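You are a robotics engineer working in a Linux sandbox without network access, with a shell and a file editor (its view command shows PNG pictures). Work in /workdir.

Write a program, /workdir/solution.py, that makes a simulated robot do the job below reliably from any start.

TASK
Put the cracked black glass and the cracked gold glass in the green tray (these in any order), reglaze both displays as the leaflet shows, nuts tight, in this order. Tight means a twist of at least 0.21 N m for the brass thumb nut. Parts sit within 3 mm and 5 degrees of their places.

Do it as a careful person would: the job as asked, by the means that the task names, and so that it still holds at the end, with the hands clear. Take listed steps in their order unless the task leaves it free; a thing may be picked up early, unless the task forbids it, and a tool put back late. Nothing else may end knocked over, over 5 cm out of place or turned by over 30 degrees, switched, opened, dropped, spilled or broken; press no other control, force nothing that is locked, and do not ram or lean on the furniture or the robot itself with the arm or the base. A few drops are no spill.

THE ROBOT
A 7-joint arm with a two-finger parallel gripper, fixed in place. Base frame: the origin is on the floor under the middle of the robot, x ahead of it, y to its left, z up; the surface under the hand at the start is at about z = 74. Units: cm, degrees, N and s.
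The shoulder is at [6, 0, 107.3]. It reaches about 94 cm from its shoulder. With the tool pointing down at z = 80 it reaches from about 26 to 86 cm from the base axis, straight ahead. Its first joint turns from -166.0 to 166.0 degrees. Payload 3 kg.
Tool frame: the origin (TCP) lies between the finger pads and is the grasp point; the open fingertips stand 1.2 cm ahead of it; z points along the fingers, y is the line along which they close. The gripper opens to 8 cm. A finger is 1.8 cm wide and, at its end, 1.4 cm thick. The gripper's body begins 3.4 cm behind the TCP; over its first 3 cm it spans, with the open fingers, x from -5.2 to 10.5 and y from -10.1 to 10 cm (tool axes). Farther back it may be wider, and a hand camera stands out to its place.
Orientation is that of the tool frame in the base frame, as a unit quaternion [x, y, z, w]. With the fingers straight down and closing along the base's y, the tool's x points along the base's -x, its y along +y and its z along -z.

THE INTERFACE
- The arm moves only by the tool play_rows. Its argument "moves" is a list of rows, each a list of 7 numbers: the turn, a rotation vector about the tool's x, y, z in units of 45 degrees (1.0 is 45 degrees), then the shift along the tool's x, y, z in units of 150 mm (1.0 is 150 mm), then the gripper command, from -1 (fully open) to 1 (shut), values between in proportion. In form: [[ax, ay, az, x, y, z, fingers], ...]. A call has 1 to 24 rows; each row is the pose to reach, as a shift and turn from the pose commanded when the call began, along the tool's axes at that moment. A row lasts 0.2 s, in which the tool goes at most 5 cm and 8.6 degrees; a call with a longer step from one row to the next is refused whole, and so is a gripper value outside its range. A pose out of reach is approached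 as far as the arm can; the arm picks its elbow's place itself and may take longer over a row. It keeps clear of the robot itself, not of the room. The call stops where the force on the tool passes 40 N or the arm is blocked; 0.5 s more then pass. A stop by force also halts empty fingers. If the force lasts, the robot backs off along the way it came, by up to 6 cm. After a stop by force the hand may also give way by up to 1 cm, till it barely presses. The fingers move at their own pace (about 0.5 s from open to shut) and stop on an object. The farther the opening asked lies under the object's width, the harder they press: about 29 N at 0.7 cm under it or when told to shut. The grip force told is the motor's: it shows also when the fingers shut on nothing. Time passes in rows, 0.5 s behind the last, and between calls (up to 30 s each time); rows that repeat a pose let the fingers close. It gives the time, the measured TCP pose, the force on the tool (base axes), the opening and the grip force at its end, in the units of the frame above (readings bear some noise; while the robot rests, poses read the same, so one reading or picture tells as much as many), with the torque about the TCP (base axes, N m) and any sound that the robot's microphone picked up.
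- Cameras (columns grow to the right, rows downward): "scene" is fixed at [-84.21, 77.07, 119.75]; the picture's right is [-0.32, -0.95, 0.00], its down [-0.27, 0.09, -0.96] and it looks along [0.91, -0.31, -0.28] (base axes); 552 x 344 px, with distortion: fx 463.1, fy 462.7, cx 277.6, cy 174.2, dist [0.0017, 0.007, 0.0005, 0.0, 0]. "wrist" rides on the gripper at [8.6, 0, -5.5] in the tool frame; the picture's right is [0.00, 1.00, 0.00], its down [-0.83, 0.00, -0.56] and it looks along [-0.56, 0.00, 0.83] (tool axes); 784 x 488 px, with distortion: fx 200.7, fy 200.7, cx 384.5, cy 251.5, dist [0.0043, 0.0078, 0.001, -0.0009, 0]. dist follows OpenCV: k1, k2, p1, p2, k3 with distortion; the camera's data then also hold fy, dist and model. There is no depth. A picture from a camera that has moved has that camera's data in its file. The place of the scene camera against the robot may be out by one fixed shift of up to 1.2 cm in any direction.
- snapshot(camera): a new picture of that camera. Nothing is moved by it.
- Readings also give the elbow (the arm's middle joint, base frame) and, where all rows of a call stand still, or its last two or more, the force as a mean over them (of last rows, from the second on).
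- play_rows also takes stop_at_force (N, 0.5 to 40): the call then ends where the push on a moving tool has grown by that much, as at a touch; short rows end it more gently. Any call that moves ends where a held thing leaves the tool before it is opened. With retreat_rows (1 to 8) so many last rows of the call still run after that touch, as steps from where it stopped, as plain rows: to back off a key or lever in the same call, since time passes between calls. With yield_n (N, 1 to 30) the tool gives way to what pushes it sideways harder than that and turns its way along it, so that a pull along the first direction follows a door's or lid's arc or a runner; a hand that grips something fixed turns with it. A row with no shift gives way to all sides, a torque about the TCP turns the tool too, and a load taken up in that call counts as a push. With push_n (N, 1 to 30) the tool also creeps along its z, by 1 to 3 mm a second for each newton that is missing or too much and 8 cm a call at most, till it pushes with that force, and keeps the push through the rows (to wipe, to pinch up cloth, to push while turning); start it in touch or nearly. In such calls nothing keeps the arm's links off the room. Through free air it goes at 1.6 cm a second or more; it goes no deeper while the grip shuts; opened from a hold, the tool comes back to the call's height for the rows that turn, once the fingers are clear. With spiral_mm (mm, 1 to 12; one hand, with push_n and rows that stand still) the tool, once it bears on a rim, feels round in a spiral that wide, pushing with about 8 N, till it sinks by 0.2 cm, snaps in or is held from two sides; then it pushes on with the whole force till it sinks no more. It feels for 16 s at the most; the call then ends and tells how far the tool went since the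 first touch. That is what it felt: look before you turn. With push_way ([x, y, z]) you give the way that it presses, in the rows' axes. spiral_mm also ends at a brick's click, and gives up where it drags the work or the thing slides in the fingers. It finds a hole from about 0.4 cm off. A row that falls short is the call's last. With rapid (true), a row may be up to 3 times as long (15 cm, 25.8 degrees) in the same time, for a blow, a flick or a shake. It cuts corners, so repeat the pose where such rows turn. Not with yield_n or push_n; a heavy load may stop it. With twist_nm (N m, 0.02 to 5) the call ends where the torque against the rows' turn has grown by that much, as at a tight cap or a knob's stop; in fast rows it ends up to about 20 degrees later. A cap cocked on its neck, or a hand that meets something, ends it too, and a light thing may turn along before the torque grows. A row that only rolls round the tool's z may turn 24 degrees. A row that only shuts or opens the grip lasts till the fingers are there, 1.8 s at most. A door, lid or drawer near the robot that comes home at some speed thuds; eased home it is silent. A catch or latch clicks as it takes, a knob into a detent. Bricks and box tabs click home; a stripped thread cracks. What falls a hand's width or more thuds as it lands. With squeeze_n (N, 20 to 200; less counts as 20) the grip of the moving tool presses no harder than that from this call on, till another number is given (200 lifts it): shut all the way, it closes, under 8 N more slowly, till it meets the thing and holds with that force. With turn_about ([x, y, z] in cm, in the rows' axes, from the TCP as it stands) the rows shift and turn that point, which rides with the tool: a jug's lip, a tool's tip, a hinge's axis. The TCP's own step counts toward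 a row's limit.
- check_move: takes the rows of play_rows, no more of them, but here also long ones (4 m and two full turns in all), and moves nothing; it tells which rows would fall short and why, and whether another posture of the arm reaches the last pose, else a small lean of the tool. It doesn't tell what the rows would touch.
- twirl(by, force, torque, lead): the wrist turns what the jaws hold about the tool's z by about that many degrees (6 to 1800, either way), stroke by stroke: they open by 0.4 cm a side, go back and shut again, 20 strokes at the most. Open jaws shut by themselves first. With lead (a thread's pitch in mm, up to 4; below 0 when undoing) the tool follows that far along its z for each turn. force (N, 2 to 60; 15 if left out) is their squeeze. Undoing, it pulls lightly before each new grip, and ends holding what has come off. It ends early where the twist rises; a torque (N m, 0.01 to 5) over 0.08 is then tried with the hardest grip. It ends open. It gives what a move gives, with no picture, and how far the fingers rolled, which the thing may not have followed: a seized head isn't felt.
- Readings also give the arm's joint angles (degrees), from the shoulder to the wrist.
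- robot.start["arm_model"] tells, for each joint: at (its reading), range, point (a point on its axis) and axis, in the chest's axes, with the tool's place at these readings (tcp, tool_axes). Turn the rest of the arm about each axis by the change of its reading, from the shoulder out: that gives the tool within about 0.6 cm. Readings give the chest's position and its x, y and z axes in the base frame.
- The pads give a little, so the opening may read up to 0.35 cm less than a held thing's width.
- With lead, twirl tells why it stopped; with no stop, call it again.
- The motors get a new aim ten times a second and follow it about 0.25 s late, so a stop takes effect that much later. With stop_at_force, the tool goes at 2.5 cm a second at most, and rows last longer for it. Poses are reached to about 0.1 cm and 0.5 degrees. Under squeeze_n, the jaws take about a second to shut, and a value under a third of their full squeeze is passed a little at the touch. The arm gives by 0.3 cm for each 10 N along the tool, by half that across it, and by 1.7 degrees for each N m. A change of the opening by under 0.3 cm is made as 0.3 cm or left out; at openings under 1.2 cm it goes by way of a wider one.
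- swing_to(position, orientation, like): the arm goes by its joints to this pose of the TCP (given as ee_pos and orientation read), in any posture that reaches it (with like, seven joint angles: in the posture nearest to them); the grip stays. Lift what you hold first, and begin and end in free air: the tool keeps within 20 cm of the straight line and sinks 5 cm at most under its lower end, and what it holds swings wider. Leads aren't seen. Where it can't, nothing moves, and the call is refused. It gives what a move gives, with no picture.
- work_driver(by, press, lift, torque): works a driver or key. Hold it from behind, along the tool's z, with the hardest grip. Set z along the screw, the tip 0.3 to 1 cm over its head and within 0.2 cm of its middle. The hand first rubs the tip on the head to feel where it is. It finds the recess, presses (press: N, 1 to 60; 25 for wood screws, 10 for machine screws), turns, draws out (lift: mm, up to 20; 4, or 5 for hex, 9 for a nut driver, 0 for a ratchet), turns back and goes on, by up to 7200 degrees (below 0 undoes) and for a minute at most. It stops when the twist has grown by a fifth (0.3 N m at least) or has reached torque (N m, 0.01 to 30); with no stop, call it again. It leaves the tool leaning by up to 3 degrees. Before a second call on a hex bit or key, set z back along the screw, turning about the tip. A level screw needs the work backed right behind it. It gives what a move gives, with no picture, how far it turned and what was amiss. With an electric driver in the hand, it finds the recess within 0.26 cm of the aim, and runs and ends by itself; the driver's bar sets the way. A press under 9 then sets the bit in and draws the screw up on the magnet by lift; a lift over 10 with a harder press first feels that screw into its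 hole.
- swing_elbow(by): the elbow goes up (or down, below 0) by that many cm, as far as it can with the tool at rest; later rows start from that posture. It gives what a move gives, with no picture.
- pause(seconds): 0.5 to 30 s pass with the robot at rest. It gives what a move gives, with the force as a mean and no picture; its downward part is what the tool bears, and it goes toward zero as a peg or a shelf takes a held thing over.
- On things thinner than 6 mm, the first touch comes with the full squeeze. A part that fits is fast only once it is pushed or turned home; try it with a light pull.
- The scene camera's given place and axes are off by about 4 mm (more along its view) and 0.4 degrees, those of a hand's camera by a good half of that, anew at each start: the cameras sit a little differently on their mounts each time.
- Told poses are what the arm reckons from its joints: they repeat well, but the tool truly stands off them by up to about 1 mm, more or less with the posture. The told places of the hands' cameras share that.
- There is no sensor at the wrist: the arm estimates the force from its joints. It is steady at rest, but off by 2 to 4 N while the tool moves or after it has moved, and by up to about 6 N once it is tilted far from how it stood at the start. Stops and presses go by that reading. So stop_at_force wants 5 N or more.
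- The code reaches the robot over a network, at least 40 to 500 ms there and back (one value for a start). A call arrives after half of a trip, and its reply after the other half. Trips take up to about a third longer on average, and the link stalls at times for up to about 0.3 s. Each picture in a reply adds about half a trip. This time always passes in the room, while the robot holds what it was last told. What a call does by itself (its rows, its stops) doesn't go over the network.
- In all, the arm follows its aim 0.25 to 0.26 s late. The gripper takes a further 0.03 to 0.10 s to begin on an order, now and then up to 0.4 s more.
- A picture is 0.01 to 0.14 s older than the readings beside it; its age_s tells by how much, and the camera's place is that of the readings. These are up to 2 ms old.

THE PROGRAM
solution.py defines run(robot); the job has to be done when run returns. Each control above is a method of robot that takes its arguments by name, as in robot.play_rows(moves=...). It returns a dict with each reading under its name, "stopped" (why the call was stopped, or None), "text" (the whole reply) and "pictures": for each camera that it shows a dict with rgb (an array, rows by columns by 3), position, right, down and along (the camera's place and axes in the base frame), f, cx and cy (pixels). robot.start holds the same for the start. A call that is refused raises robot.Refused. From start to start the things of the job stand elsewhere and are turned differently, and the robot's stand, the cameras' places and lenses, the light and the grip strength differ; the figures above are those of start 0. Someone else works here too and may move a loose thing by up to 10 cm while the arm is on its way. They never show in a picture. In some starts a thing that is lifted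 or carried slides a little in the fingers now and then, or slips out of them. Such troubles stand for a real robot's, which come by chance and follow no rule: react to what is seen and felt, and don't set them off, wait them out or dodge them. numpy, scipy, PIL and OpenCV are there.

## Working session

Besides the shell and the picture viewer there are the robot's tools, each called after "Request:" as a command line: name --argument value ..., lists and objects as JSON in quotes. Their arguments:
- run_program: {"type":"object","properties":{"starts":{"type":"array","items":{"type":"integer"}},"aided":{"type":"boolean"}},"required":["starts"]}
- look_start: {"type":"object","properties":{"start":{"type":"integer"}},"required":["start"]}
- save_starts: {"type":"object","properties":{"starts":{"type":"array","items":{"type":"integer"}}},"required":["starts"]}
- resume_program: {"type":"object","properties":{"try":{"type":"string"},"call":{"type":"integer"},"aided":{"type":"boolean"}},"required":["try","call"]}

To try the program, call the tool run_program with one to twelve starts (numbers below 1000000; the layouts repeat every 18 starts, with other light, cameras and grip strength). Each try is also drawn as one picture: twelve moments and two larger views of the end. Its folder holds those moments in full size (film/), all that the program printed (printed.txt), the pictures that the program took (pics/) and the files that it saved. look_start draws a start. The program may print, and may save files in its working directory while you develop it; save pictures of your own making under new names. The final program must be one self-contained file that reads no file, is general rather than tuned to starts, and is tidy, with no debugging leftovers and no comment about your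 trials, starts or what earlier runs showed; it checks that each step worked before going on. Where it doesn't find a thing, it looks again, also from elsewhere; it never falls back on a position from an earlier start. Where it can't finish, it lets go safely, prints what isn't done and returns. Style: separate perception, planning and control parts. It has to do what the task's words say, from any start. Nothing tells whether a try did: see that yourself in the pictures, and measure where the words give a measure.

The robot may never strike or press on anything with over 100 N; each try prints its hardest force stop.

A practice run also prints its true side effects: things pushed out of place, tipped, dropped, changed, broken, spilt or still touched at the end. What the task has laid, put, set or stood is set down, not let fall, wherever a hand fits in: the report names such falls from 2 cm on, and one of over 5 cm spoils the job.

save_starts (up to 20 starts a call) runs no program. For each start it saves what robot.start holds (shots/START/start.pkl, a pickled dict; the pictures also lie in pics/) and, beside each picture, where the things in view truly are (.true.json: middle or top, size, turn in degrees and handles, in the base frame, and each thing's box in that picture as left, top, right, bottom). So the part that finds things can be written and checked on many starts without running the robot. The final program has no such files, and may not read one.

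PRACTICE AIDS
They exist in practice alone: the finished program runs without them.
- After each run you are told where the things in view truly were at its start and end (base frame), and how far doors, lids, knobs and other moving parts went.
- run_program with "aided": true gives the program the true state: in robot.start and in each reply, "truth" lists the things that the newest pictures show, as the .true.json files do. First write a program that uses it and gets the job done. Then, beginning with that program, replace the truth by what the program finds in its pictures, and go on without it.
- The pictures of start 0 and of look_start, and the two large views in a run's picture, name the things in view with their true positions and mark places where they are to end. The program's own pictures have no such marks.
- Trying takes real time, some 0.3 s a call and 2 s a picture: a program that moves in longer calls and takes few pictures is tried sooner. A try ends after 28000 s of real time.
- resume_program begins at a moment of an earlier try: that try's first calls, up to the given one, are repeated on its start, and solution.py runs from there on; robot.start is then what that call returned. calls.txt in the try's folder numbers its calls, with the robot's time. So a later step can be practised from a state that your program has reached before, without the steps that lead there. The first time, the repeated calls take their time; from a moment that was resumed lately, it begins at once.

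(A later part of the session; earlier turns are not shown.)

```bash
cd /workdir && wc -l src/*.py && cat build.sh && ls dev runs | head -80
```

```text
   79 src/a_head.py
  184 src/b_parts.py
  298 src/c_perception.py
  225 src/d_planning.py
  463 src/e_control.py
  135 src/f_job.py
 1384 total
#!/bin/bash
# usage: build.sh [extra dev files...]
cd /workdir; cat src/*.py "$@" > solution.py; python3 -m py_compile solution.py && wc -l solution.py
dev:
ba.py
base0.py
cals.pkl
cam0.py
dims.py
errs.py
exp1.py
exp2.py
exp3.py
exp4.py
exp5.py
exp6.py
lay.py
lg.py
m1.json
m1.py
m2.py
m3.pkl
m3.py
m4.pkl
m4.py
m5.pkl
m5.py
m6.py
mont.py
moulds.pkl
refit.py
s1.py
s2.py
s3.py
st.py
sub.py
t1.py
tight1.py
trace.py

runs:
002_start9
003_start9
004_start9
005_start9
006_start14
006_start7
006_start9
007_start18
007_start19
007_start20
007_start21
007_start22
007_start9
008_start9
009_start9
010_start9
011_start9
012_start9
013_start9
014_start9
015_start3
016_start0
016_start1
016_start3
017_start3
018_start3
019_start3
020_start3
021_start3
022_start3
023_start0
024_start0
025_start0
026_start3
027_start10
027_start11
027_start12
027_start13
027_start15
027_start16
027_start17
027_start2
```

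```bash
cd /workdir && cat src/a_head.py src/b_parts.py
```

```text
"""Scrap two cracked glasses and reglaze both displays in the bonding mould.

The file has five parts: geometry helpers, the catalogue of parts, perception,
planning and control; the job at the end ties them together.
Lengths are in cm, angles in degrees and poses are 4 x 4 matrices in the base frame.
"""
from dataclasses import dataclass, field
from functools import cached_property
from itertools import product

import cv2
import numpy as np
from scipy.ndimage import gaussian_filter1d
from scipy.optimize import least_squares
from scipy.spatial.transform import Rotation


# ============================================================================
# Geometry
# ============================================================================

def pose(x=0.0, y=0.0, z=0.0, yaw=0.0):
    """A level pose."""
    return motion([x, y, z, 0.0, 0.0, yaw])


def motion(step):
    """The pose of a shift and a rotation vector."""
    result = np.eye(4)
    result[:3, :3] = Rotation.from_rotvec(np.radians(step[3:])).as_matrix()
    result[:3, 3] = step[:3]
    return result


def step_between(start, end):
    """The shift and rotation vector from one pose to another, in the axes of the first."""
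    change = np.linalg.solve(start, end)
    return np.r_[change[:3, 3], np.degrees(Rotation.from_matrix(change[:3, :3]).as_rotvec())]


def transform(frame, points):
    return np.asarray(points, float) @ frame[:3, :3].T + frame[:3, 3]


def raised(frame, height):
    return pose(z=height) @ frame


def yaw_of(frame):
    return np.degrees(np.arctan2(frame[1, 0] - frame[0, 1], frame[0, 0] + frame[1, 1]))


def tilt_of(frame):
    return np.degrees(np.arccos(np.clip(frame[2, 2], -1.0, 1.0)))


def levelled(frame):
    return pose(*frame[:3, 3], yaw_of(frame))


def apart(first, second):
    """The distance between two poses, seen from above."""
    return float(np.hypot(*(first[:2, 3] - second[:2, 3])))


def wrap(angle, period=360.0):
    return (angle + period / 2) % period - period / 2


def box(x, y, z):
    """The corners of a box that is given by three ranges."""
    return np.array([(a, b, c) for a in x for b in y for c in z], float)


def grid(x, y, z, spacing):
    """Points all over a level rectangle that is given by two ranges."""
    xs, ys = (np.linspace(*ends, int(np.ptp(ends) / spacing) + 2) for ends in (x, y))
    return box(xs, ys, (z,))


# ============================================================================
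# Catalogue: what the parts look like
# ============================================================================
# A part's origin is the middle of its underside. Its edges are rows of
# (point, outward normal, depth of the wall under the edge, index of a tone);
# the tone is the mix of red, green and blue that is greater inside the edge.
# Its spots are rows of (point, index of a paint); a paint is a range of
# redness, of yellowness and of lightness. Its faces are the rectangles that a
# hand meets from above, each as the pose of its middle and its two half sizes.

TONES = np.array([(-.22, -.65, -.13), (.2, .3, .5), (-.7, 0, .7), (.7, 0, -.7),
                  (.7, -.7, 0), (-.7, .7, 0), (.3, 0, -1), (-1, 0, .4)], np.float32)
DARK, WHITE, BLUE, YELLOW, RED, GREEN, GOLD, TINTED = range(len(TONES))

PAINTS = np.array([[(-.05, .05), (-.04, .065), (0, .72)], [(-.04, .045), (-.04, .055), (.85, 9)],
                   [(-.05, .05), (-.04, .055), (0, 9)], [(-1, -.06), (-1, -.02), (0, 9)],
                   [(-1, -.1), (.08, 1), (0, 9)], [(.18, .38), (.03, .15), (0, 9)],
                   [(.03, .3), (.12, .4), (0, 9)], [(.01, .13), (.1, .25), (0, 9)],
                   [(-1, 1), (-1, .125), (0, 9)],
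                   [(-1, 1), (-1, 1), (.55, 9)]])
SOOT, CHALK, GREY, AZURE, GRASS, CORAL, AMBER, STRAW, NOT_AMBER, NOT_SOOT = range(len(PAINTS))


def line(start, end, z, tone, wall=0.0, trim=0.2):
    """An edge that has the inside on its left."""
    start, end = np.array(start, float), np.array(end, float)
    length = np.linalg.norm(end - start)
    along = (end - start) / length
    stations = np.linspace(trim, length - trim, max(2, round(length / 0.35)))
    return np.array([[*(start + s * along), z, along[1], -along[0], wall, tone] for s in stations])


def chain(corners, z, tone, wall=0.0, trim=0.2):
    return np.vstack([line(a, b, z, tone, wall, trim) for a, b in zip(corners, corners[1:])])


def outline(corners, z, tone, wall=0.0, trim=0.2):
    return chain(corners + corners[:1], z, tone, wall, trim)


def rectangle(x, y, z, tone, wall=0.0, trim=0.2):
    corners = [(x[0], y[0]), (x[1], y[0]), (x[1], y[1]), (x[0], y[1])]
    return outline(corners, z, tone, wall, trim)


def circle(x, y, radius, z, tone, wall=0.0, count=16):
    angles = np.arange(count) * 2 * np.pi / count
    return np.array([[x + radius * c, y + radius * s, z, c, s, wall, tone]
                     for c, s in zip(np.cos(angles), np.sin(angles))])


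def dodecagon(radius, z, tone, wall):
    corners = circle(0, 0, radius, z, tone, count=24)[1::2, :2]
    return outline(list(corners), z, tone, wall)


def spots(xs, ys, z, paint):
    return np.array([(x, y, z, paint) for x in xs for y in ys], float)


def ring(radius, z, paint):
    return np.c_[circle(0, 0, radius, z, 0, count=8)[:, :3], np.full(8, paint)]


def face(x, y, z, half_x, half_y):
    return [(pose(x, y, z), (half_x, half_y))]


def mirrored_faces(x, y, *rest):
    return [each for a in {x, -x} for b in {y, -y} for each in face(a, b, *rest)]


@dataclass
class Grip:
    span: float                   # the part's width between the fingers
    tips: float                   # height of the fingertips over its underside
    headings: tuple               # of the tool, against the part
    offsets: tuple = (0.0,)       # of the fingers from its middle, along the heading
    rolls: tuple = (0.0,)         # of the tool; the fingers square a thick part up as they shut
    play: tuple = (0.15, 0.05, 0.3, 2, 3, 1)      # how far it may shift and turn between them


@dataclass(eq=False)
class Kind:
    name: str
    size: tuple
    edges: np.ndarray
    spots: np.ndarray
    symmetry: float = 360.0       # the turn after which it looks the same
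    height: float = 0.0           # of its underside over the bench, as supplied
    count: int = 1
    grip: Grip = None
    faces: list = None
    support: list = ()            # the faces of what it is supplied on

    def __post_init__(self):
        width, length, thickness = self.size
        self.faces = self.faces or face(0, 0, thickness, width / 2, length / 2)
        self.corners = box((-width / 2, width / 2), (-length / 2, length / 2), (0, thickness))


BENCH_HEIGHT = 74.0               # roughly; it is measured on the mould
BASE_HEIGHT, REST_HEIGHT = 2.0, 2.5
BED_X, BAR_Y, STUD_X = 4.2, 6.4, 9.8
PIN_TOP, DOWEL_TOP, STUD_TOP = 0.7, 1.15, 3.65
TALLEST_PART = 3.5


def glass_edges(tone):
    return np.vstack([rectangle((-2.9, 2.9), (-6.1, 6.1), 0.2, tone, 0.2, 0.6),
                      chain([(2.55, 4.5), (2.55, -4.47), (-2.55, -4.47), (-2.55, 4.5)], 0.2, tone)])


def glass_spots(frame_paint):
    return np.vstack([spots((-2.1, -1.6, 1.6, 2.1), (-5.6, 5.5), 0.2, frame_paint),
                      spots((-1.2, 1.2), (-3, 0, 2), 0.2, GREY)])


def flat_grip(span, tips):
    return Grip(span, tips, (90, -90), (2.0, -2.0, 2.8, -2.8, 0.0, 3.7, -3.7, 4.6, -4.6))


ROLLS = (0, 4, -4, 8, -8, 12, -12)
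PEDESTAL, DISPLAY_BENEATH = face(0, 0, 0, 1.5, 5), face(0, 0, 0, 2.5, 7)

MOULD = Kind(
    "bonding mould", (23, 18, 0.5),
    np.vstack([*(rectangle((x - 2.2, x + 2.2), (-5, 5), 0.5, BLUE, 0.5, 0.3) for x in (-BED_X, BED_X)),
               rectangle((-8.5, 8.5), (-8.9, -7.7), 0, YELLOW),
               rectangle((-8.5, 8.5), (7.7, 8.9), 0, WHITE)]),
    spots((-BED_X, BED_X), (-3, 0, 3), 0.5, AZURE), height=BASE_HEIGHT,
    faces=(face(0, 0, 0, 11.5, 9) + mirrored_faces(BED_X, 0, 0.5, 2.2, 5)
           + mirrored_faces(STUD_X, 0, STUD_TOP, 0.4, 0.4) + mirrored_faces(7.8, 6.8, DOWEL_TOP, 0.3, 0.3)
           + [each for x, y in ((-3, 4.2), (3, 4.2), (-1.9, 5.9), (1.9, 5.9))
              for each in mirrored_faces(BED_X + x, y, PIN_TOP, 0.2, 0.2)]))
LEAFLET = Kind(
    "leaflet", (42.7, 15, 26), line((-21.3, 0), (21.3, 0), 0.3, WHITE),
    np.vstack([spots(np.linspace(-20, 20, 9), (z * 0.58,), z, CHALK) for z in (1.5, 4, 7)]),
    count=2, faces=[(motion([0, 7.3, 13, 60, 0, 0]), (21.4, 15))])
TRAY = Kind(
    "green tray", (16, 15, 2.5), rectangle((-8, 8), (-7.5, 7.5), 2.4, GREEN, 2.0, 1.2),
    spots((-6, 0, 6), (-6, 6), 1.5, GRASS), symmetry=180,
    faces=face(0, 0, 0.4, 8, 7.5) + mirrored_faces(7.85, 0, 2.5, 0.15, 7.5) + mirrored_faces(0, 7.35, 2.5, 8, 0.15))
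GOLD_GLASS = Kind(
    "cracked gold glass", (5.8, 12.2, 0.2), glass_edges(YELLOW), glass_spots(STRAW),
    height=REST_HEIGHT + 0.2, grip=flat_grip(5.8, -0.8), support=DISPLAY_BENEATH)
BLACK_GLASS = Kind(
    "cracked black glass", (5.8, 12.2, 0.2), glass_edges(DARK), glass_spots(SOOT),
    height=REST_HEIGHT + 0.2, grip=flat_grip(5.8, -0.8), support=DISPLAY_BENEATH)
DISPLAY = Kind(
    "bare display", (5.4, 11.2, 0.2),
    np.vstack([chain([(2.7, -4.45), (2.7, 5.6), (-2.7, 5.6), (-2.7, -4.45)], 0.2, DARK, 0.2),
               chain([(1.2, -5.6), (2.7, -5.6), (2.7, -4.45), (-2.7, -4.45), (-2.7, -5.6), (-1.2, -5.6)],
                     0.2, YELLOW),
               rectangle((-1.08, 1.08), (-5.15, -4.7), 0.2, BLUE, trim=0.15)]),
    np.vstack([spots((-2.2, -1.6, 1.6, 2.2), (-5.05,), 0.2, AMBER), spots((-1.5, 1.5), (-3, 4), 0.2, GREY)]),
    height=REST_HEIGHT, count=2, grip=flat_grip(5.4, -0.75), support=PEDESTAL)
BAR = Kind(
    "black guide bar", (17, 2.4, 1.45),
    outline([(-8.5, -1.2), (8.5, -1.2), (8.5, 1.2), (7.2, 1.2), (7.2, 0.2), (1.2, 0.2), (1.2, 1.2),
             (-1.2, 1.2), (-1.2, 0.2), (-7.2, 0.2), (-7.2, 1.2), (-8.5, 1.2)], 1.45, DARK, 1.45),
    np.vstack([spots(np.linspace(-7, 7, 5), (-0.5,), 1.0, SOOT), spots((-7.8, 0, 7.8), (0.6,), 1.0, SOOT),
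               spots((-4.2, 4.2), (-2.8, 2.2), 0.7, NOT_SOOT), spots((-10.2, 10.2), (0,), 0.7, NOT_SOOT)]),
    count=2, grip=Grip(2.4, 0.4, (0, 180), rolls=ROLLS))
NEW_GLASS = Kind(
    "new white glass", (5.8, 12.2, 0.2),
    np.vstack([glass_edges(WHITE), rectangle((-1.2, 1.2), (5.2, 5.55), 0.2, DARK, trim=0.15)]),
    glass_spots(CHALK), height=REST_HEIGHT, count=2, grip=flat_grip(5.8, -0.75), support=PEDESTAL)
PAD = Kind(
    "orange press pad", (5.6, 11.8, 0.4), rectangle((-2.8, 2.8), (-5.9, 5.9), 0.4, RED, 0.4, 0.6),
    spots((-2, 2), (-5, 0, 5), 0.4, CORAL),
    symmetry=180, height=REST_HEIGHT, count=2, grip=flat_grip(5.6, -0.5), support=PEDESTAL)
PLATE = Kind(
    "clear press plate", (22, 13.2, 3.5),
    np.vstack([rectangle((-11, 11), (-6.6, 6.6), 0.8, TINTED), circle(0, 0, 1.38, 3.4, DARK, 1.6, 32)]),
    ring(0.7, 3.0, SOOT), symmetry=180,
    grip=Grip(2.8, 1.5, (90, -90, 60, -60, 120, -120), play=(0.1, 0.008, 0.3, 1, 2, 4)),
    faces=face(0, 0, 0.8, 11, 6.6) + face(0, 0, 3.5, 1.4, 1.4))
NUT = Kind(
    "brass thumb nut", (3, 3, 1.5),
    np.vstack([dodecagon(1.49, 1.5, GOLD, 1.08), circle(0, 0, 0.42, 1.5, DARK, count=12)]),
    np.vstack([ring(0.95, 1.4, AMBER), ring(2.9, 0.8, NOT_AMBER)]),
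    symmetry=30, count=2, grip=Grip(2.9, 0.25, range(0, 360, 15), rolls=ROLLS, play=(0.008, 0.008, 0.3, 1, 2, 4)))
```

```bash
cd /workdir && cat src/c_perception.py
```

```text
# ============================================================================
# Perception
# ============================================================================

class Calibration:
    """Corrections to what a camera tells: its mount (6), focal length, centre (2) and k1."""
    SPREAD = np.array([.3, .3, .3, .3, .3, .3, .7, .7, .7, .002])

    def __init__(self):
        self.values = np.zeros(len(self.SPREAD))


def camera_pose(shot):
    axes = np.column_stack([shot["right"], shot["down"], shot["along"]])
    return motion(np.r_[shot["position"], Rotation.from_matrix(axes).as_rotvec(degrees=True)])


class Picture:
    """A picture with the camera that took it and the pixels that can be trusted."""

    def __init__(self, shot, calibration, told=None):
        self.rgb = np.asarray(shot["rgb"], np.float32)
        self.calibration = calibration
        self.lens = [shot["f"], shot.get("fy", shot["f"]), shot["cx"], shot["cy"]]
        self.distortion = list(shot.get("dist", [0.0] * 5))
        self.told = camera_pose(shot) if told is None else told
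        self.clear = np.zeros(self.rgb.shape[:2], np.uint8)
        self.clear[4:-4, 4:-4] = 1

    @property
    def camera(self):
        return self.told @ motion(self.calibration.values[:6])

    def project(self, points):
        """Pixels of points; those out of the field of view land far off the picture."""
        camera = self.camera
        local = (points - camera[:3, 3]) @ camera[:3, :3]
        depth = np.maximum(local[..., 2], 1e-3)
        x, y = np.clip(local[..., 0] / depth, -3, 3), np.clip(local[..., 1] / depth, -3, 3)
        df, dx, dy, dk = self.calibration.values[6:]
        fx, fy, cx, cy = self.lens
        k1, k2, p1, p2, k3 = self.distortion
        r2 = x * x + y * y
        radial = 1 + r2 * (k1 + dk + r2 * (k2 + r2 * k3))
        u = (fx + df) * (x * radial + 2 * p1 * x * y + p2 * (r2 + 2 * x * x)) + cx + dx - 0.5
        v = (fy + df) * (y * radial + p1 * (r2 + 2 * y * y) + 2 * p2 * x * y) + cy + dy - 0.5
        return np.stack([u, v], axis=-1)

    def sample(self, pixels, image=None, mode=cv2.INTER_LINEAR):
        grid = pixels.astype(np.float32)
        return cv2.remap(self.rgb if image is None else image, grid[..., 0], grid[..., 1], mode)

    def sees(self, pixels):
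        return self.sample(np.atleast_3d(pixels.T).T.reshape(-1, 1, 2), self.clear,
                           cv2.INTER_NEAREST).reshape(pixels.shape[:-1]) > 0

    @cached_property
    def hues(self):
        """Redness, yellowness and lightness of each pixel."""
        red, green, blue = cv2.split(cv2.GaussianBlur(self.rgb, (0, 0), 0.8))
        total = red + green + blue + 30
        return np.dstack([(red - green) / total, (green - blue) / total,
                          total / np.float32(np.percentile(total[:300:4, ::4], 65))])

    def painted(self, pixels, paints):
        """Which pixels show their paint."""
        hues, ranges = self.sample(pixels, self.hues), PAINTS[paints]
        return ((hues > ranges[..., 0]) & (hues < ranges[..., 1])).all(-1)

    def cover(self, corners, margin=4):
        """Distrust the pixels behind a convex body."""
        pixels = np.clip(self.project(corners), -3000, 3000)
        hull = cv2.convexHull(pixels.astype(np.int32))
        cv2.fillConvexPoly(self.clear, hull, 0)
        cv2.polylines(self.clear, [hull], True, 0, 2 * margin)

    def cover_gripper(self, tool, opening):
        """Distrust the pixels behind the fingers and the hand."""
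        for side in (-1, 1):
            tip = box((-.9, .9), (opening / 2, opening / 2 + 1.5), (-.6, 1.2))
            shank = np.vstack([box((-.9, .9), (opening / 2 + 1, opening / 2 + 1.6), (-.5,)),
                               box((-1.1, 1.1), (opening / 2 + .6, opening / 2 + 2.9), (-3.4,))])
            for body in (tip, shank):
                self.cover(transform(tool, body * [1, side, 1]), 6)
        self.cover(transform(tool, box((-5, 2.6), (-10, 10), (-3.4, -5))), 6)


@dataclass
class Sighting:
    pose: np.ndarray
    support: float                # how well the pictures confirm the edges in view, from 0 to 1
    visible: float                # share of the edge points that are in view
    likeness: float               # share of the spots in view that have their paint

    @property
    def merit(self):
        return self.support * (0.5 + 0.5 * self.likeness) * min(1.0, self.visible / 0.5)


def find_edges(picture, edges, frame, reach):
    """Search along each edge's normal, `reach` pixels either way, for a step of its tone.

    Returns the edge points in view (in the part's frame), the pixels found for them, the
    normals in the picture, which of the points were found and which lie on lengthwise edges.
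    """
    points, normals = edges[:, :3].copy(), np.c_[edges[:, 3:5], np.zeros(len(edges))]
    eye = np.linalg.solve(frame, picture.camera[:, 3])[:3]
    points[:, 2] -= edges[:, 5] * (((eye - points) * normals).sum(1) > 0)
    pixels = picture.project(transform(frame, points))
    in_view = picture.sees(pixels)
    points, normals, pixels = points[in_view], normals[in_view], pixels[in_view]
    if not len(points):
        return points, pixels, pixels, np.zeros(0, bool), np.zeros(0, bool)
    along = picture.project(transform(frame, points + 0.02 * np.cross([0, 0, 1], normals))) - pixels
    along /= np.linalg.norm(along, axis=1, keepdims=True) + 1e-12
    outward = np.c_[-along[:, 1], along[:, 0]]
    offsets = np.arange(-reach - 2.5, reach + 2.6, 0.25)
    grid = pixels[:, None] + offsets[None, :, None] * outward[:, None]
    colours = sum(picture.sample(grid + k * along[:, None], mode=cv2.INTER_CUBIC) for k in (-1, 0, 1))
    profile = np.einsum("nsc,nc->ns", colours / 3, TONES[edges[in_view, 6].astype(int)])
    slope = -4 * gaussian_filter1d(profile, 2.5, axis=1, order=1)
    peaks = (slope >= np.roll(slope, 1, 1)) & (slope > np.roll(slope, -1, 1)) & (abs(offsets) <= reach)
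    merit = np.where(peaks, slope * np.exp(-0.8 * (offsets / reach) ** 2), 0)
    best, rows = merit.argmax(1).clip(1, len(offsets) - 2), np.arange(len(points))
    before, top, after = (slope[rows, best + k] for k in (-1, 0, 1))
    fraction = np.clip((after - before) / (2 * (2 * top - before - after) + 1e-9), -1, 1)
    found = pixels + (offsets[best] + 0.25 * fraction)[:, None] * outward
    return points, found, outward, peaks[rows, best] & (top > 2.0), abs(normals[:, 0]) > 0.7


def misfit(picture, frame, matches):
    """How many pixels the found edges lie off those of a part at this pose."""
    points, found, outward, valid, _ = matches
    return ((picture.project(transform(frame, points[valid])) - found[valid]) * outward[valid]).sum(1)


def judge(kind, frame, pictures):
    """How well a part at this pose explains the pictures; its sides and ends count alike."""
    agreed, sides, paints = [], [], []
    for picture in pictures:
        matches = find_edges(picture, kind.edges, frame, 1.5)
        close = matches[3].copy()
        close[matches[3]] = abs(misfit(picture, frame, matches)) < 0.9
        agreed.append(close)
        sides.append(matches[4])
        pixels = picture.project(transform(frame, kind.spots[:, :3]))[None]
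        paints.append(picture.painted(pixels, kind.spots[:, 3].astype(int))[picture.sees(pixels)])
    visible = max(map(len, agreed)) / len(kind.edges)
    agreed, sides, paints = map(np.concatenate, (agreed, sides, paints))
    shares = [agreed[group].sum() / max(group.sum(), 3) for group in (sides, ~sides)]
    return Sighting(frame, float(np.sqrt(np.prod(shares))), visible, paints.mean() if len(paints) else 0.0)


def fit(kind, guess, pictures, spread, reaches=(6, 4, 2.5, 1.5), pivot=None):
    """Refine a pose on the edges.

    `spread` tells how far it may be off along and about the axes of `pivot`, or else its own.
    """
    pivot = guess if pivot is None else pivot
    spread, step, lever = np.asarray(spread, float), np.zeros(6), np.linalg.solve(pivot, guess)
    for reach in reaches:
        matches = [find_edges(p, kind.edges, pivot @ motion(step) @ lever, reach) for p in pictures]
        scale = max(0.3, reach / 4)

        def errors(trial):
            frame = pivot @ motion(trial) @ lever
            return np.concatenate([misfit(p, frame, m) for p, m in zip(pictures, matches)])

        error = errors(step)
        slopes = np.column_stack([errors(step + 1e-3 * axis) - error for axis in np.eye(6)]) / 1e-3
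        for _ in range(5):
            weighted = slopes.T / (scale ** 2 + error ** 2) / 4
            change = np.linalg.solve(weighted @ slopes + np.diag(spread ** -2),
                                     weighted @ error + step / spread ** 2)
            step, error = step - change, error - slopes @ change
    return judge(kind, pivot @ motion(step) @ lever, pictures)


def track(kind, guess, pictures, contact):
    """Fit a part that the fingers hold at the level pose `contact`; it may have slid or swung there."""
    best, bonus = fit(kind, guess, pictures, kind.grip.play, pivot=contact), 0.06
    for slide, swing in product((0, -0.5, 0.5, -1.0), (0, 5, -5, 12, -12, 22, -22)):
        if best.support > 0.8:
            break
        start = contact @ motion([0, 0, slide, 0, swing, 0]) @ np.linalg.solve(contact, guess)
        other = fit(kind, start, pictures, kind.grip.play, (10, 6, 4, 2.5, 1.5), contact)
        if other.merit > best.merit + bonus:
            best, bonus = other, 0.0
    return best


def detect(kind, pictures, area, extent, heights, spread):
    """All likely places of a part in an area, at some heights over it; the best first."""
    sightings = [fit(kind, place, pictures, spread)
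                 for height in heights
                 for score, place in search(kind, pictures, area @ pose(z=height), extent, count=kind.count + 3)
                 if score > 0.12]
    sightings += [fit(kind, s.pose @ pose(yaw=180), pictures, spread)
                  for s in sightings if kind.symmetry == 360 and s.merit > 0.25]
    distinct = []
    for sighting in sorted(sightings, key=lambda s: -s.merit):
        if all(apart(sighting.pose, other.pose) > 0.8 * min(kind.size[:2]) for other in distinct):
            distinct.append(sighting)
    return distinct


def calibrate(calibration, pictures, guess):
    """Fit the wrist camera's corrections and the mould's pose to pictures from all round."""
    def apply(numbers):
        calibration.values = numbers[4:] * Calibration.SPREAD
        return guess @ pose(*numbers[:4])

    numbers = np.r_[np.zeros(4), calibration.values / Calibration.SPREAD]
    for reach in (9, 6, 4, 2.5, 1.5):
        mould = apply(numbers)
        matches = [find_edges(p, MOULD.edges, mould, reach) for p in pictures]

        def errors(trial):
            frame = apply(trial)
            return np.concatenate([misfit(p, frame, m) for p, m in zip(pictures, matches)] + [trial[4:]])

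        numbers = least_squares(errors, numbers, loss="soft_l1", f_scale=reach / 6, max_nfev=12).x
    return judge(MOULD, apply(numbers), pictures)


def search(kind, pictures, area, extent, turns=None, count=4, scale=4.0):
    """The best matches of a part that lies in the xy plane of the pose `area`.

    The pictures are redrawn as seen from above at `scale` pixels a cm, and the part's
    edges and spots are slid and turned over them, `extent` cm either way from the area's origin.
    Returns pairs of a score (at most 1) and a pose, the best first.
    """
    edges = kind.edges
    radius = max(np.hypot(*points[:, :2].T).max() for points in (edges, kind.spots))
    border = int(radius * scale) + 2
    half = (np.array(extent) * scale).astype(int)
    xs, ys = (np.arange(-h - border, h + border + 1) / scale for h in half)
    layers = edges[:, [2, 5, 6]]
    slopes = {(z, wall, tone): [slope_map(pictures, area @ pose(z=level), xs, ys, TONES[int(tone)])
                                for level in ((z, z - wall) if wall > 0.5 else (z,))]
              for z, wall, tone in np.unique(layers, axis=0)}
    paints = {(z, paint): paint_map(pictures, area @ pose(z=z), xs, ys, int(paint))
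              for z, paint in np.unique(kind.spots[:, 2:], axis=0)}
    if turns is None:
        turns = np.arange(0, kind.symmetry, min(6.0, 100 / (radius * scale)))
    columns, rows = 2 * half + 1
    best, best_turn = np.full((rows, columns), -1, np.float32), np.zeros((rows, columns))
    for turn in turns:
        turned = pose(yaw=turn)[:2, :2].T
        edge_cells, spot_cells = (np.rint(points[:, :2] @ turned * scale).astype(int) + border
                                  for points in (edges, kind.spots))
        score, across = np.zeros_like(best), {}
        for (i, j), (nx, ny), layer in zip(edge_cells, (edges[:, 3:5] @ turned).round(2), layers):
            key = (nx, ny, *layer)
            if key not in across:
                across[key] = np.max([cv2.addWeighted(x, -nx, y, -ny, 0) for x, y in slopes[key[2:]]], axis=0)
            score += across[key][j:j + rows, i:i + columns]
        likeness = sum(paints[tuple(layer)][j:j + rows, i:i + columns]
                       for (i, j), layer in zip(spot_cells, kind.spots[:, 2:])) / len(kind.spots)
        score *= (0.2 + 0.8 * likeness ** 2) / len(edges)
        best_turn[score > best] = turn
        np.maximum(best, score, out=best)
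    matches = []
    for _ in range(count):
        j, i = np.unravel_index(best.argmax(), best.shape)
        place = pose(xs[i + border], ys[j + border], 0, best_turn[j, i])
        matches.append((float(best[j, i]), area @ place))
        cv2.circle(best, (int(i), int(j)), int(0.7 * min(kind.size[:2]) * scale), -1, -1)
    return matches


def blend(pictures, plane, xs, ys, draw):
    """Merge what `draw` makes of each picture on a plane; the nearest view weighs most."""
    x, y = np.meshgrid(xs, ys)
    points = transform(plane, np.stack([x, y, np.zeros_like(x)], axis=-1))
    total, weight = 0.0, 1e-12
    for picture in pictures:
        pixels = picture.project(points)
        seen = cv2.erode(picture.sample(pixels, picture.clear, cv2.INTER_NEAREST), np.ones((3, 3)))
        nearness = seen * np.linalg.norm(points - picture.camera[:3, 3], axis=-1) ** -3
        total, weight = total + nearness * draw(picture, pixels), weight + nearness
    return (total / weight).astype(np.float32)


def slope_map(pictures, plane, xs, ys, tone):
    """The direction in which a tone rises, at each spot of a plane; shorter where it is faint."""
    def draw(picture, pixels):
        drawn = picture.sample(pixels, cv2.GaussianBlur(picture.rgb @ tone, (0, 0), 0.6))
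        drawn = cv2.GaussianBlur(drawn, (0, 0), 0.7)
        slope = np.array([cv2.Sobel(drawn, -1, 1, 0), cv2.Sobel(drawn, -1, 0, 1)]) / 8
        return slope / (np.hypot(*slope) + 4)

    return blend(pictures, plane, xs, ys, draw)


def paint_map(pictures, plane, xs, ys, paint):
    return blend(pictures, plane, xs, ys, lambda picture, pixels: picture.painted(pixels, paint))
```

```bash
cd /workdir && cat src/d_planning.py
```

```text
# ============================================================================
# Planning
# ============================================================================

POINTING_DOWN = motion([0, 0, 0, 0, 180, 0])
FINGERTIPS = 1.2                  # ahead of the TCP
WRIST_TURN = (-108.0, 203.0)      # the tool's heading, counted from the arm's own direction
WRIST_BEHIND, WRIST_ASIDE, WRIST_REACH = 20.7, 8.8, 71.2
HAND = np.vstack([grid((-3.3, 3.3), (-10.1, 10.1), -3.4, 1.5), grid((-5.2, 10.5), (-3, 3), -3.4, 1.5)])
LEANS = (0, 6, 12, 18, 24, 30, -6, -12, -18)
RELEASE_GAP = 0.3                 # between each finger and a part that is let go
HIGHEST_RELEASE = 1.3             # over a seat, where the fingers cannot go lower


def tool_pose(x, y, z, heading, pitch=0.0, roll=0.0):
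    """The tool pointing down, with its camera looking towards `heading`."""
    return pose(x, y, z, heading) @ motion([0, 0, 0, roll, pitch, 0]) @ POINTING_DOWN


def heading_of(tool):
    return yaw_of(tool @ POINTING_DOWN)


def at_height(frame, z):
    return raised(frame, z - frame[2, 3])


class Kinematics:
    """What the arm can reach, and the way between two poses that its wrist allows."""

    def __init__(self, start):
        self.shoulder = np.add(start["chest position"], start["arm_model"]["point"][0])

    def bearing(self, tool):
        wrist = tool[:3, 3] - WRIST_BEHIND * tool[:3, 2] - self.shoulder
        return np.degrees(np.arctan2(wrist[1], wrist[0]))

    def wrist_turn(self, tool, near=np.mean(WRIST_TURN)):
        return near + wrap(heading_of(tool) - self.bearing(tool) - near)

    def slack(self, tool):
        """How many cm the arm could stretch or fold farther; below 0 if a pose is out of reach."""
        to_flange = tool[:3, 3] - WRIST_BEHIND * tool[:3, 2] - self.shoulder
        axial = to_flange @ tool[:3, 2]
        radial = np.sqrt(to_flange @ to_flange - axial ** 2) - WRIST_ASIDE
        return min(WRIST_REACH - np.hypot(axial, radial), radial - 15)

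    def reaches(self, tool):
        return self.slack(tool) > 0 and WRIST_TURN[0] < self.wrist_turn(tool) < WRIST_TURN[1]

    def strain(self, tool):
        """A cost for a pose near the arm's limits; infinite if it, or the way down to it, is out of reach."""
        if not (self.reaches(tool) and self.reaches(raised(tool, 6))):
            return np.inf
        turn = self.wrist_turn(tool)
        return abs(turn - 20) / 60 + 0.5 * max(turn - 185, 0) + 8 * max(1.0 - self.slack(tool), 0)

    def path(self, start, wrist_turn, targets, stride):
        """Poses along straight lines through the targets, at most `stride` cm apart."""
        def numbers(tool, turn):
            lean = tool[:3, :3] @ tool_pose(0, 0, 0, heading_of(tool))[:3, :3].T
            return np.r_[tool[:3, 3], Rotation.from_matrix(lean).as_rotvec(degrees=True),
                         self.bearing(tool) + turn]

        waypoints = [numbers(start, self.wrist_turn(start, wrist_turn))]
        for target in targets:
            turn = self.wrist_turn(target, wrist_turn)
            if abs(turn - wrist_turn) > 20:
                turn = self.wrist_turn(target)
            wrist_turn, change = turn, numbers(target, turn) - waypoints[-1]
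            count = max(1, int(np.ceil(max(np.linalg.norm(change[:3]) / stride,
                                           np.hypot(np.linalg.norm(change[3:6]), change[6]) / 7.5))))
            strides = np.r_[0.35, 0.7, np.ones(count - 1), 0.7, 0.35] if count > 2 else np.ones(count)
            waypoints += list(waypoints[-1] + np.outer(np.cumsum(strides) / strides.sum(), change))
        return [motion(w[:6]) @ tool_pose(0, 0, 0, w[6]) for w in waypoints[1:]]


class Relief:
    """The top faces of all that the hand must not touch, over a level floor."""

    def __init__(self, bodies, floor):
        frames = np.array([place @ middle for place, faces in bodies for middle, _ in faces])
        frames[:, :3, 2] = (0, 0, 1)
        self.inverses = np.linalg.inv(frames)
        self.halves = np.array([halves for _, faces in bodies for _, halves in faces])
        self.floor = floor

    def room(self, points, margin):
        """How far points can sink before they meet a face that is widened by a margin."""
        local = self.inverses[:, :3, :3] @ points.T + self.inverses[:, :3, 3:]
        over = (abs(local[:, :2]) < self.halves[..., None] + margin).all(1)
        return np.min(local[:, 2][over], initial=points[:, 2].min() - self.floor)


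def finger_points(narrowest, widest):
    """Points on the undersides of the fingers as they move between two openings."""
    back = widest / 2 + 1.4
    finger = np.vstack([grid((-0.9, 0.9), (narrowest / 2, back), FINGERTIPS, 0.45),
                        grid((-1.1, 1.1), (back, back + 1.5), -0.8, 0.6)])
    return np.vstack([finger, finger * [1, -1, 1]])


def shortfall(relief, tool, span, gap, clearance):
    """How far the tool has to stay over a pose for open fingers to keep clear, and what that costs."""
    hand = relief.room(transform(tool, HAND), 0.8) - 0.5
    fingers = [relief.room(transform(tool, finger_points(span + 2 * margin, span + 2 * gap)), margin)
               for margin in (0.08, 0.4)]
    needed, wanted = (max(0.0, clearance - min(room, hand)) for room in fingers)
    return needed, 10 * needed + 8 * min(wanted - needed, 1.0)


def release_height(relief, tool, span):
    """How far over a pose the tool lets go, and what that costs."""
    height, cost = shortfall(relief, tool, span, RELEASE_GAP, 0.1)
    return height, cost if height < HIGHEST_RELEASE else np.inf


@dataclass(eq=False)
class Part:
    kind: Kind
    pose: np.ndarray
    hold: np.ndarray = None       # its pose in the tool's frame, while it is in the hand
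    placed: bool = False
    misses: list = field(default_factory=list)    # tool poses at which it could not be taken

    def tool_for(self, goal, height=0.0):
        """The pose of the tool that holds it this high over a goal."""
        return raised(goal, height) @ np.linalg.inv(self.hold)


@dataclass
class Seat:
    """Where a part is to end, and how it gets there."""
    place: np.ndarray             # in the frame of the host, if there is one
    guided: float                 # the height over the seat from which guides surround it
    slack: tuple = (0.25, 0.16, 1.5)      # how far it may end off: sideways, in height, in tilt
    host: Part = None             # a loose thing that bears the seat
    studded: bool = False         # whether the way down over studs may have to be felt for
    symmetry: float = 360.0       # the turn after which any part lies as well in it

    @property
    def pose(self):
        return self.host.pose @ self.place if self.host else self.place

    def poses(self, kind):
        return [self.pose @ pose(yaw=turn) for turn in np.arange(0, 360, min(kind.symmetry, self.symmetry))]

    def holds(self, kind, frame, lift=0.0):
        sideways, height, tilt = self.slack
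        turn = wrap(yaw_of(frame) - yaw_of(self.pose), min(kind.symmetry, self.symmetry))
        return (apart(frame, self.pose) < sideways and (kind is NUT or abs(turn) < 10 * sideways)
                and frame[2, 3] - self.pose[2, 3] - lift < height and tilt_of(frame) < tilt)


@dataclass
class Grasp:
    tool: np.ndarray              # in the part's frame
    opening: float                # of the fingers on their way down
    roll: float                   # by which the fingers will turn the part as they shut


def overhang(tool, centre):
    """A cost for a hand that is far out from where the bench is known to be free."""
    return 0.5 * max(np.linalg.norm(transform(tool, HAND) - centre, axis=1).max() - 30, 0)


def plan_grasp(part, goals, relief, centre, kinematics):
    """The best way to hold a part both where it lies and at one of the goals, or None.

    The fingers go as deep as there is room for, so that a part may slide in them and still be held.
    For a thin part they bear lightly on what it lies on.
    """
    kind, best, least = part.kind, None, np.inf
    grip, thickness = kind.grip, kind.size[2]
    clearance = min(0.15, thickness - 0.4)
    for roll, lean, offset, heading in product(grip.rolls, LEANS, grip.offsets, grip.headings):
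        cost = (1.5 if lean < 0 else 1.0) * abs(lean) + 1.5 * abs(roll) + 0.5 * offset ** 2 - 0.4 * offset
        if cost >= least:
            continue
        tool = (part.pose @ pose(yaw=heading) @ tool_pose(offset, 0, grip.tips, 0, lean)
                @ motion([0, 0, 0, roll, 0, 0]) @ pose(z=-FINGERTIPS))
        cost += kinematics.strain(tool) + overhang(tool, centre)
        cost += 10 * sum(np.linalg.norm(step_between(miss, tool)) < 4 for miss in part.misses)
        if cost >= least:
            continue
        leaning, rolling = abs(np.sin(np.radians([lean, roll])))
        span = grip.span + thickness * rolling
        options = [(*shortfall(relief, tool, span, gap, clearance), gap) for gap in (0.7, 0.45, 0.25)]
        rise, crowding, gap = min(options, key=lambda option: option[1] - 5 * option[2])
        if grip.tips + rise - clearance - 0.9 * leaning + span / 2 * rolling > 0.65 * thickness:
            continue
        cost += crowding + 5 * (0.7 - gap)
        grasp = Grasp(np.linalg.solve(part.pose, raised(tool, rise)), span + 2 * gap, roll)
        squared = grasp.tool @ motion([0, 0, 0, -roll, 0, 0])
        for goal in goals:
            total = cost + placing_cost(kind, goal @ squared, relief, kinematics) if cost < least else np.inf
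            if total < least:
                best, least = grasp, total
    return best


def placing_cost(kind, tool, relief, kinematics):
    return release_height(relief, tool, kind.grip.span)[1] + kinematics.strain(tool)


def choose_goal(part, goals, relief, kinematics):
    """Of equally good poses for a part in the hand, the one that the arm suits best, or None."""
    costs = [placing_cost(part.kind, part.tool_for(goal), relief, kinematics) for goal in goals]
    return goals[np.argmin(costs)] if np.isfinite(min(costs)) else None


def nudge(attempt, caught):
    """How far to aim off a seat, in its axes, after a part was caught at these poses against it."""
    pattern = [(0, 0), (0, 0), (0, 0), (1, 0), (-1, 0), (0, 1), (0, -1), (1, 1), (-1, -1)]
    downhill = sum(p[:2, 2] / np.linalg.norm(p[:2, 2]) for p in caught if tilt_of(p) > 1.2)
    return 0.06 * (np.clip(downhill, -2, 2) + np.array(pattern[attempt % len(pattern)]))


def pocket(near_bar, far_bar, x, z):
    """The middle of the pocket between two guide bars that face each other."""
    near, far = transform(near_bar, (x, 0.2, 0)), transform(far_bar, (-x, 0.2, 0))
    along = far - near
    return pose(*(near + far)[:2] / 2, z, np.degrees(np.arctan2(-along[0], along[1])))
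```

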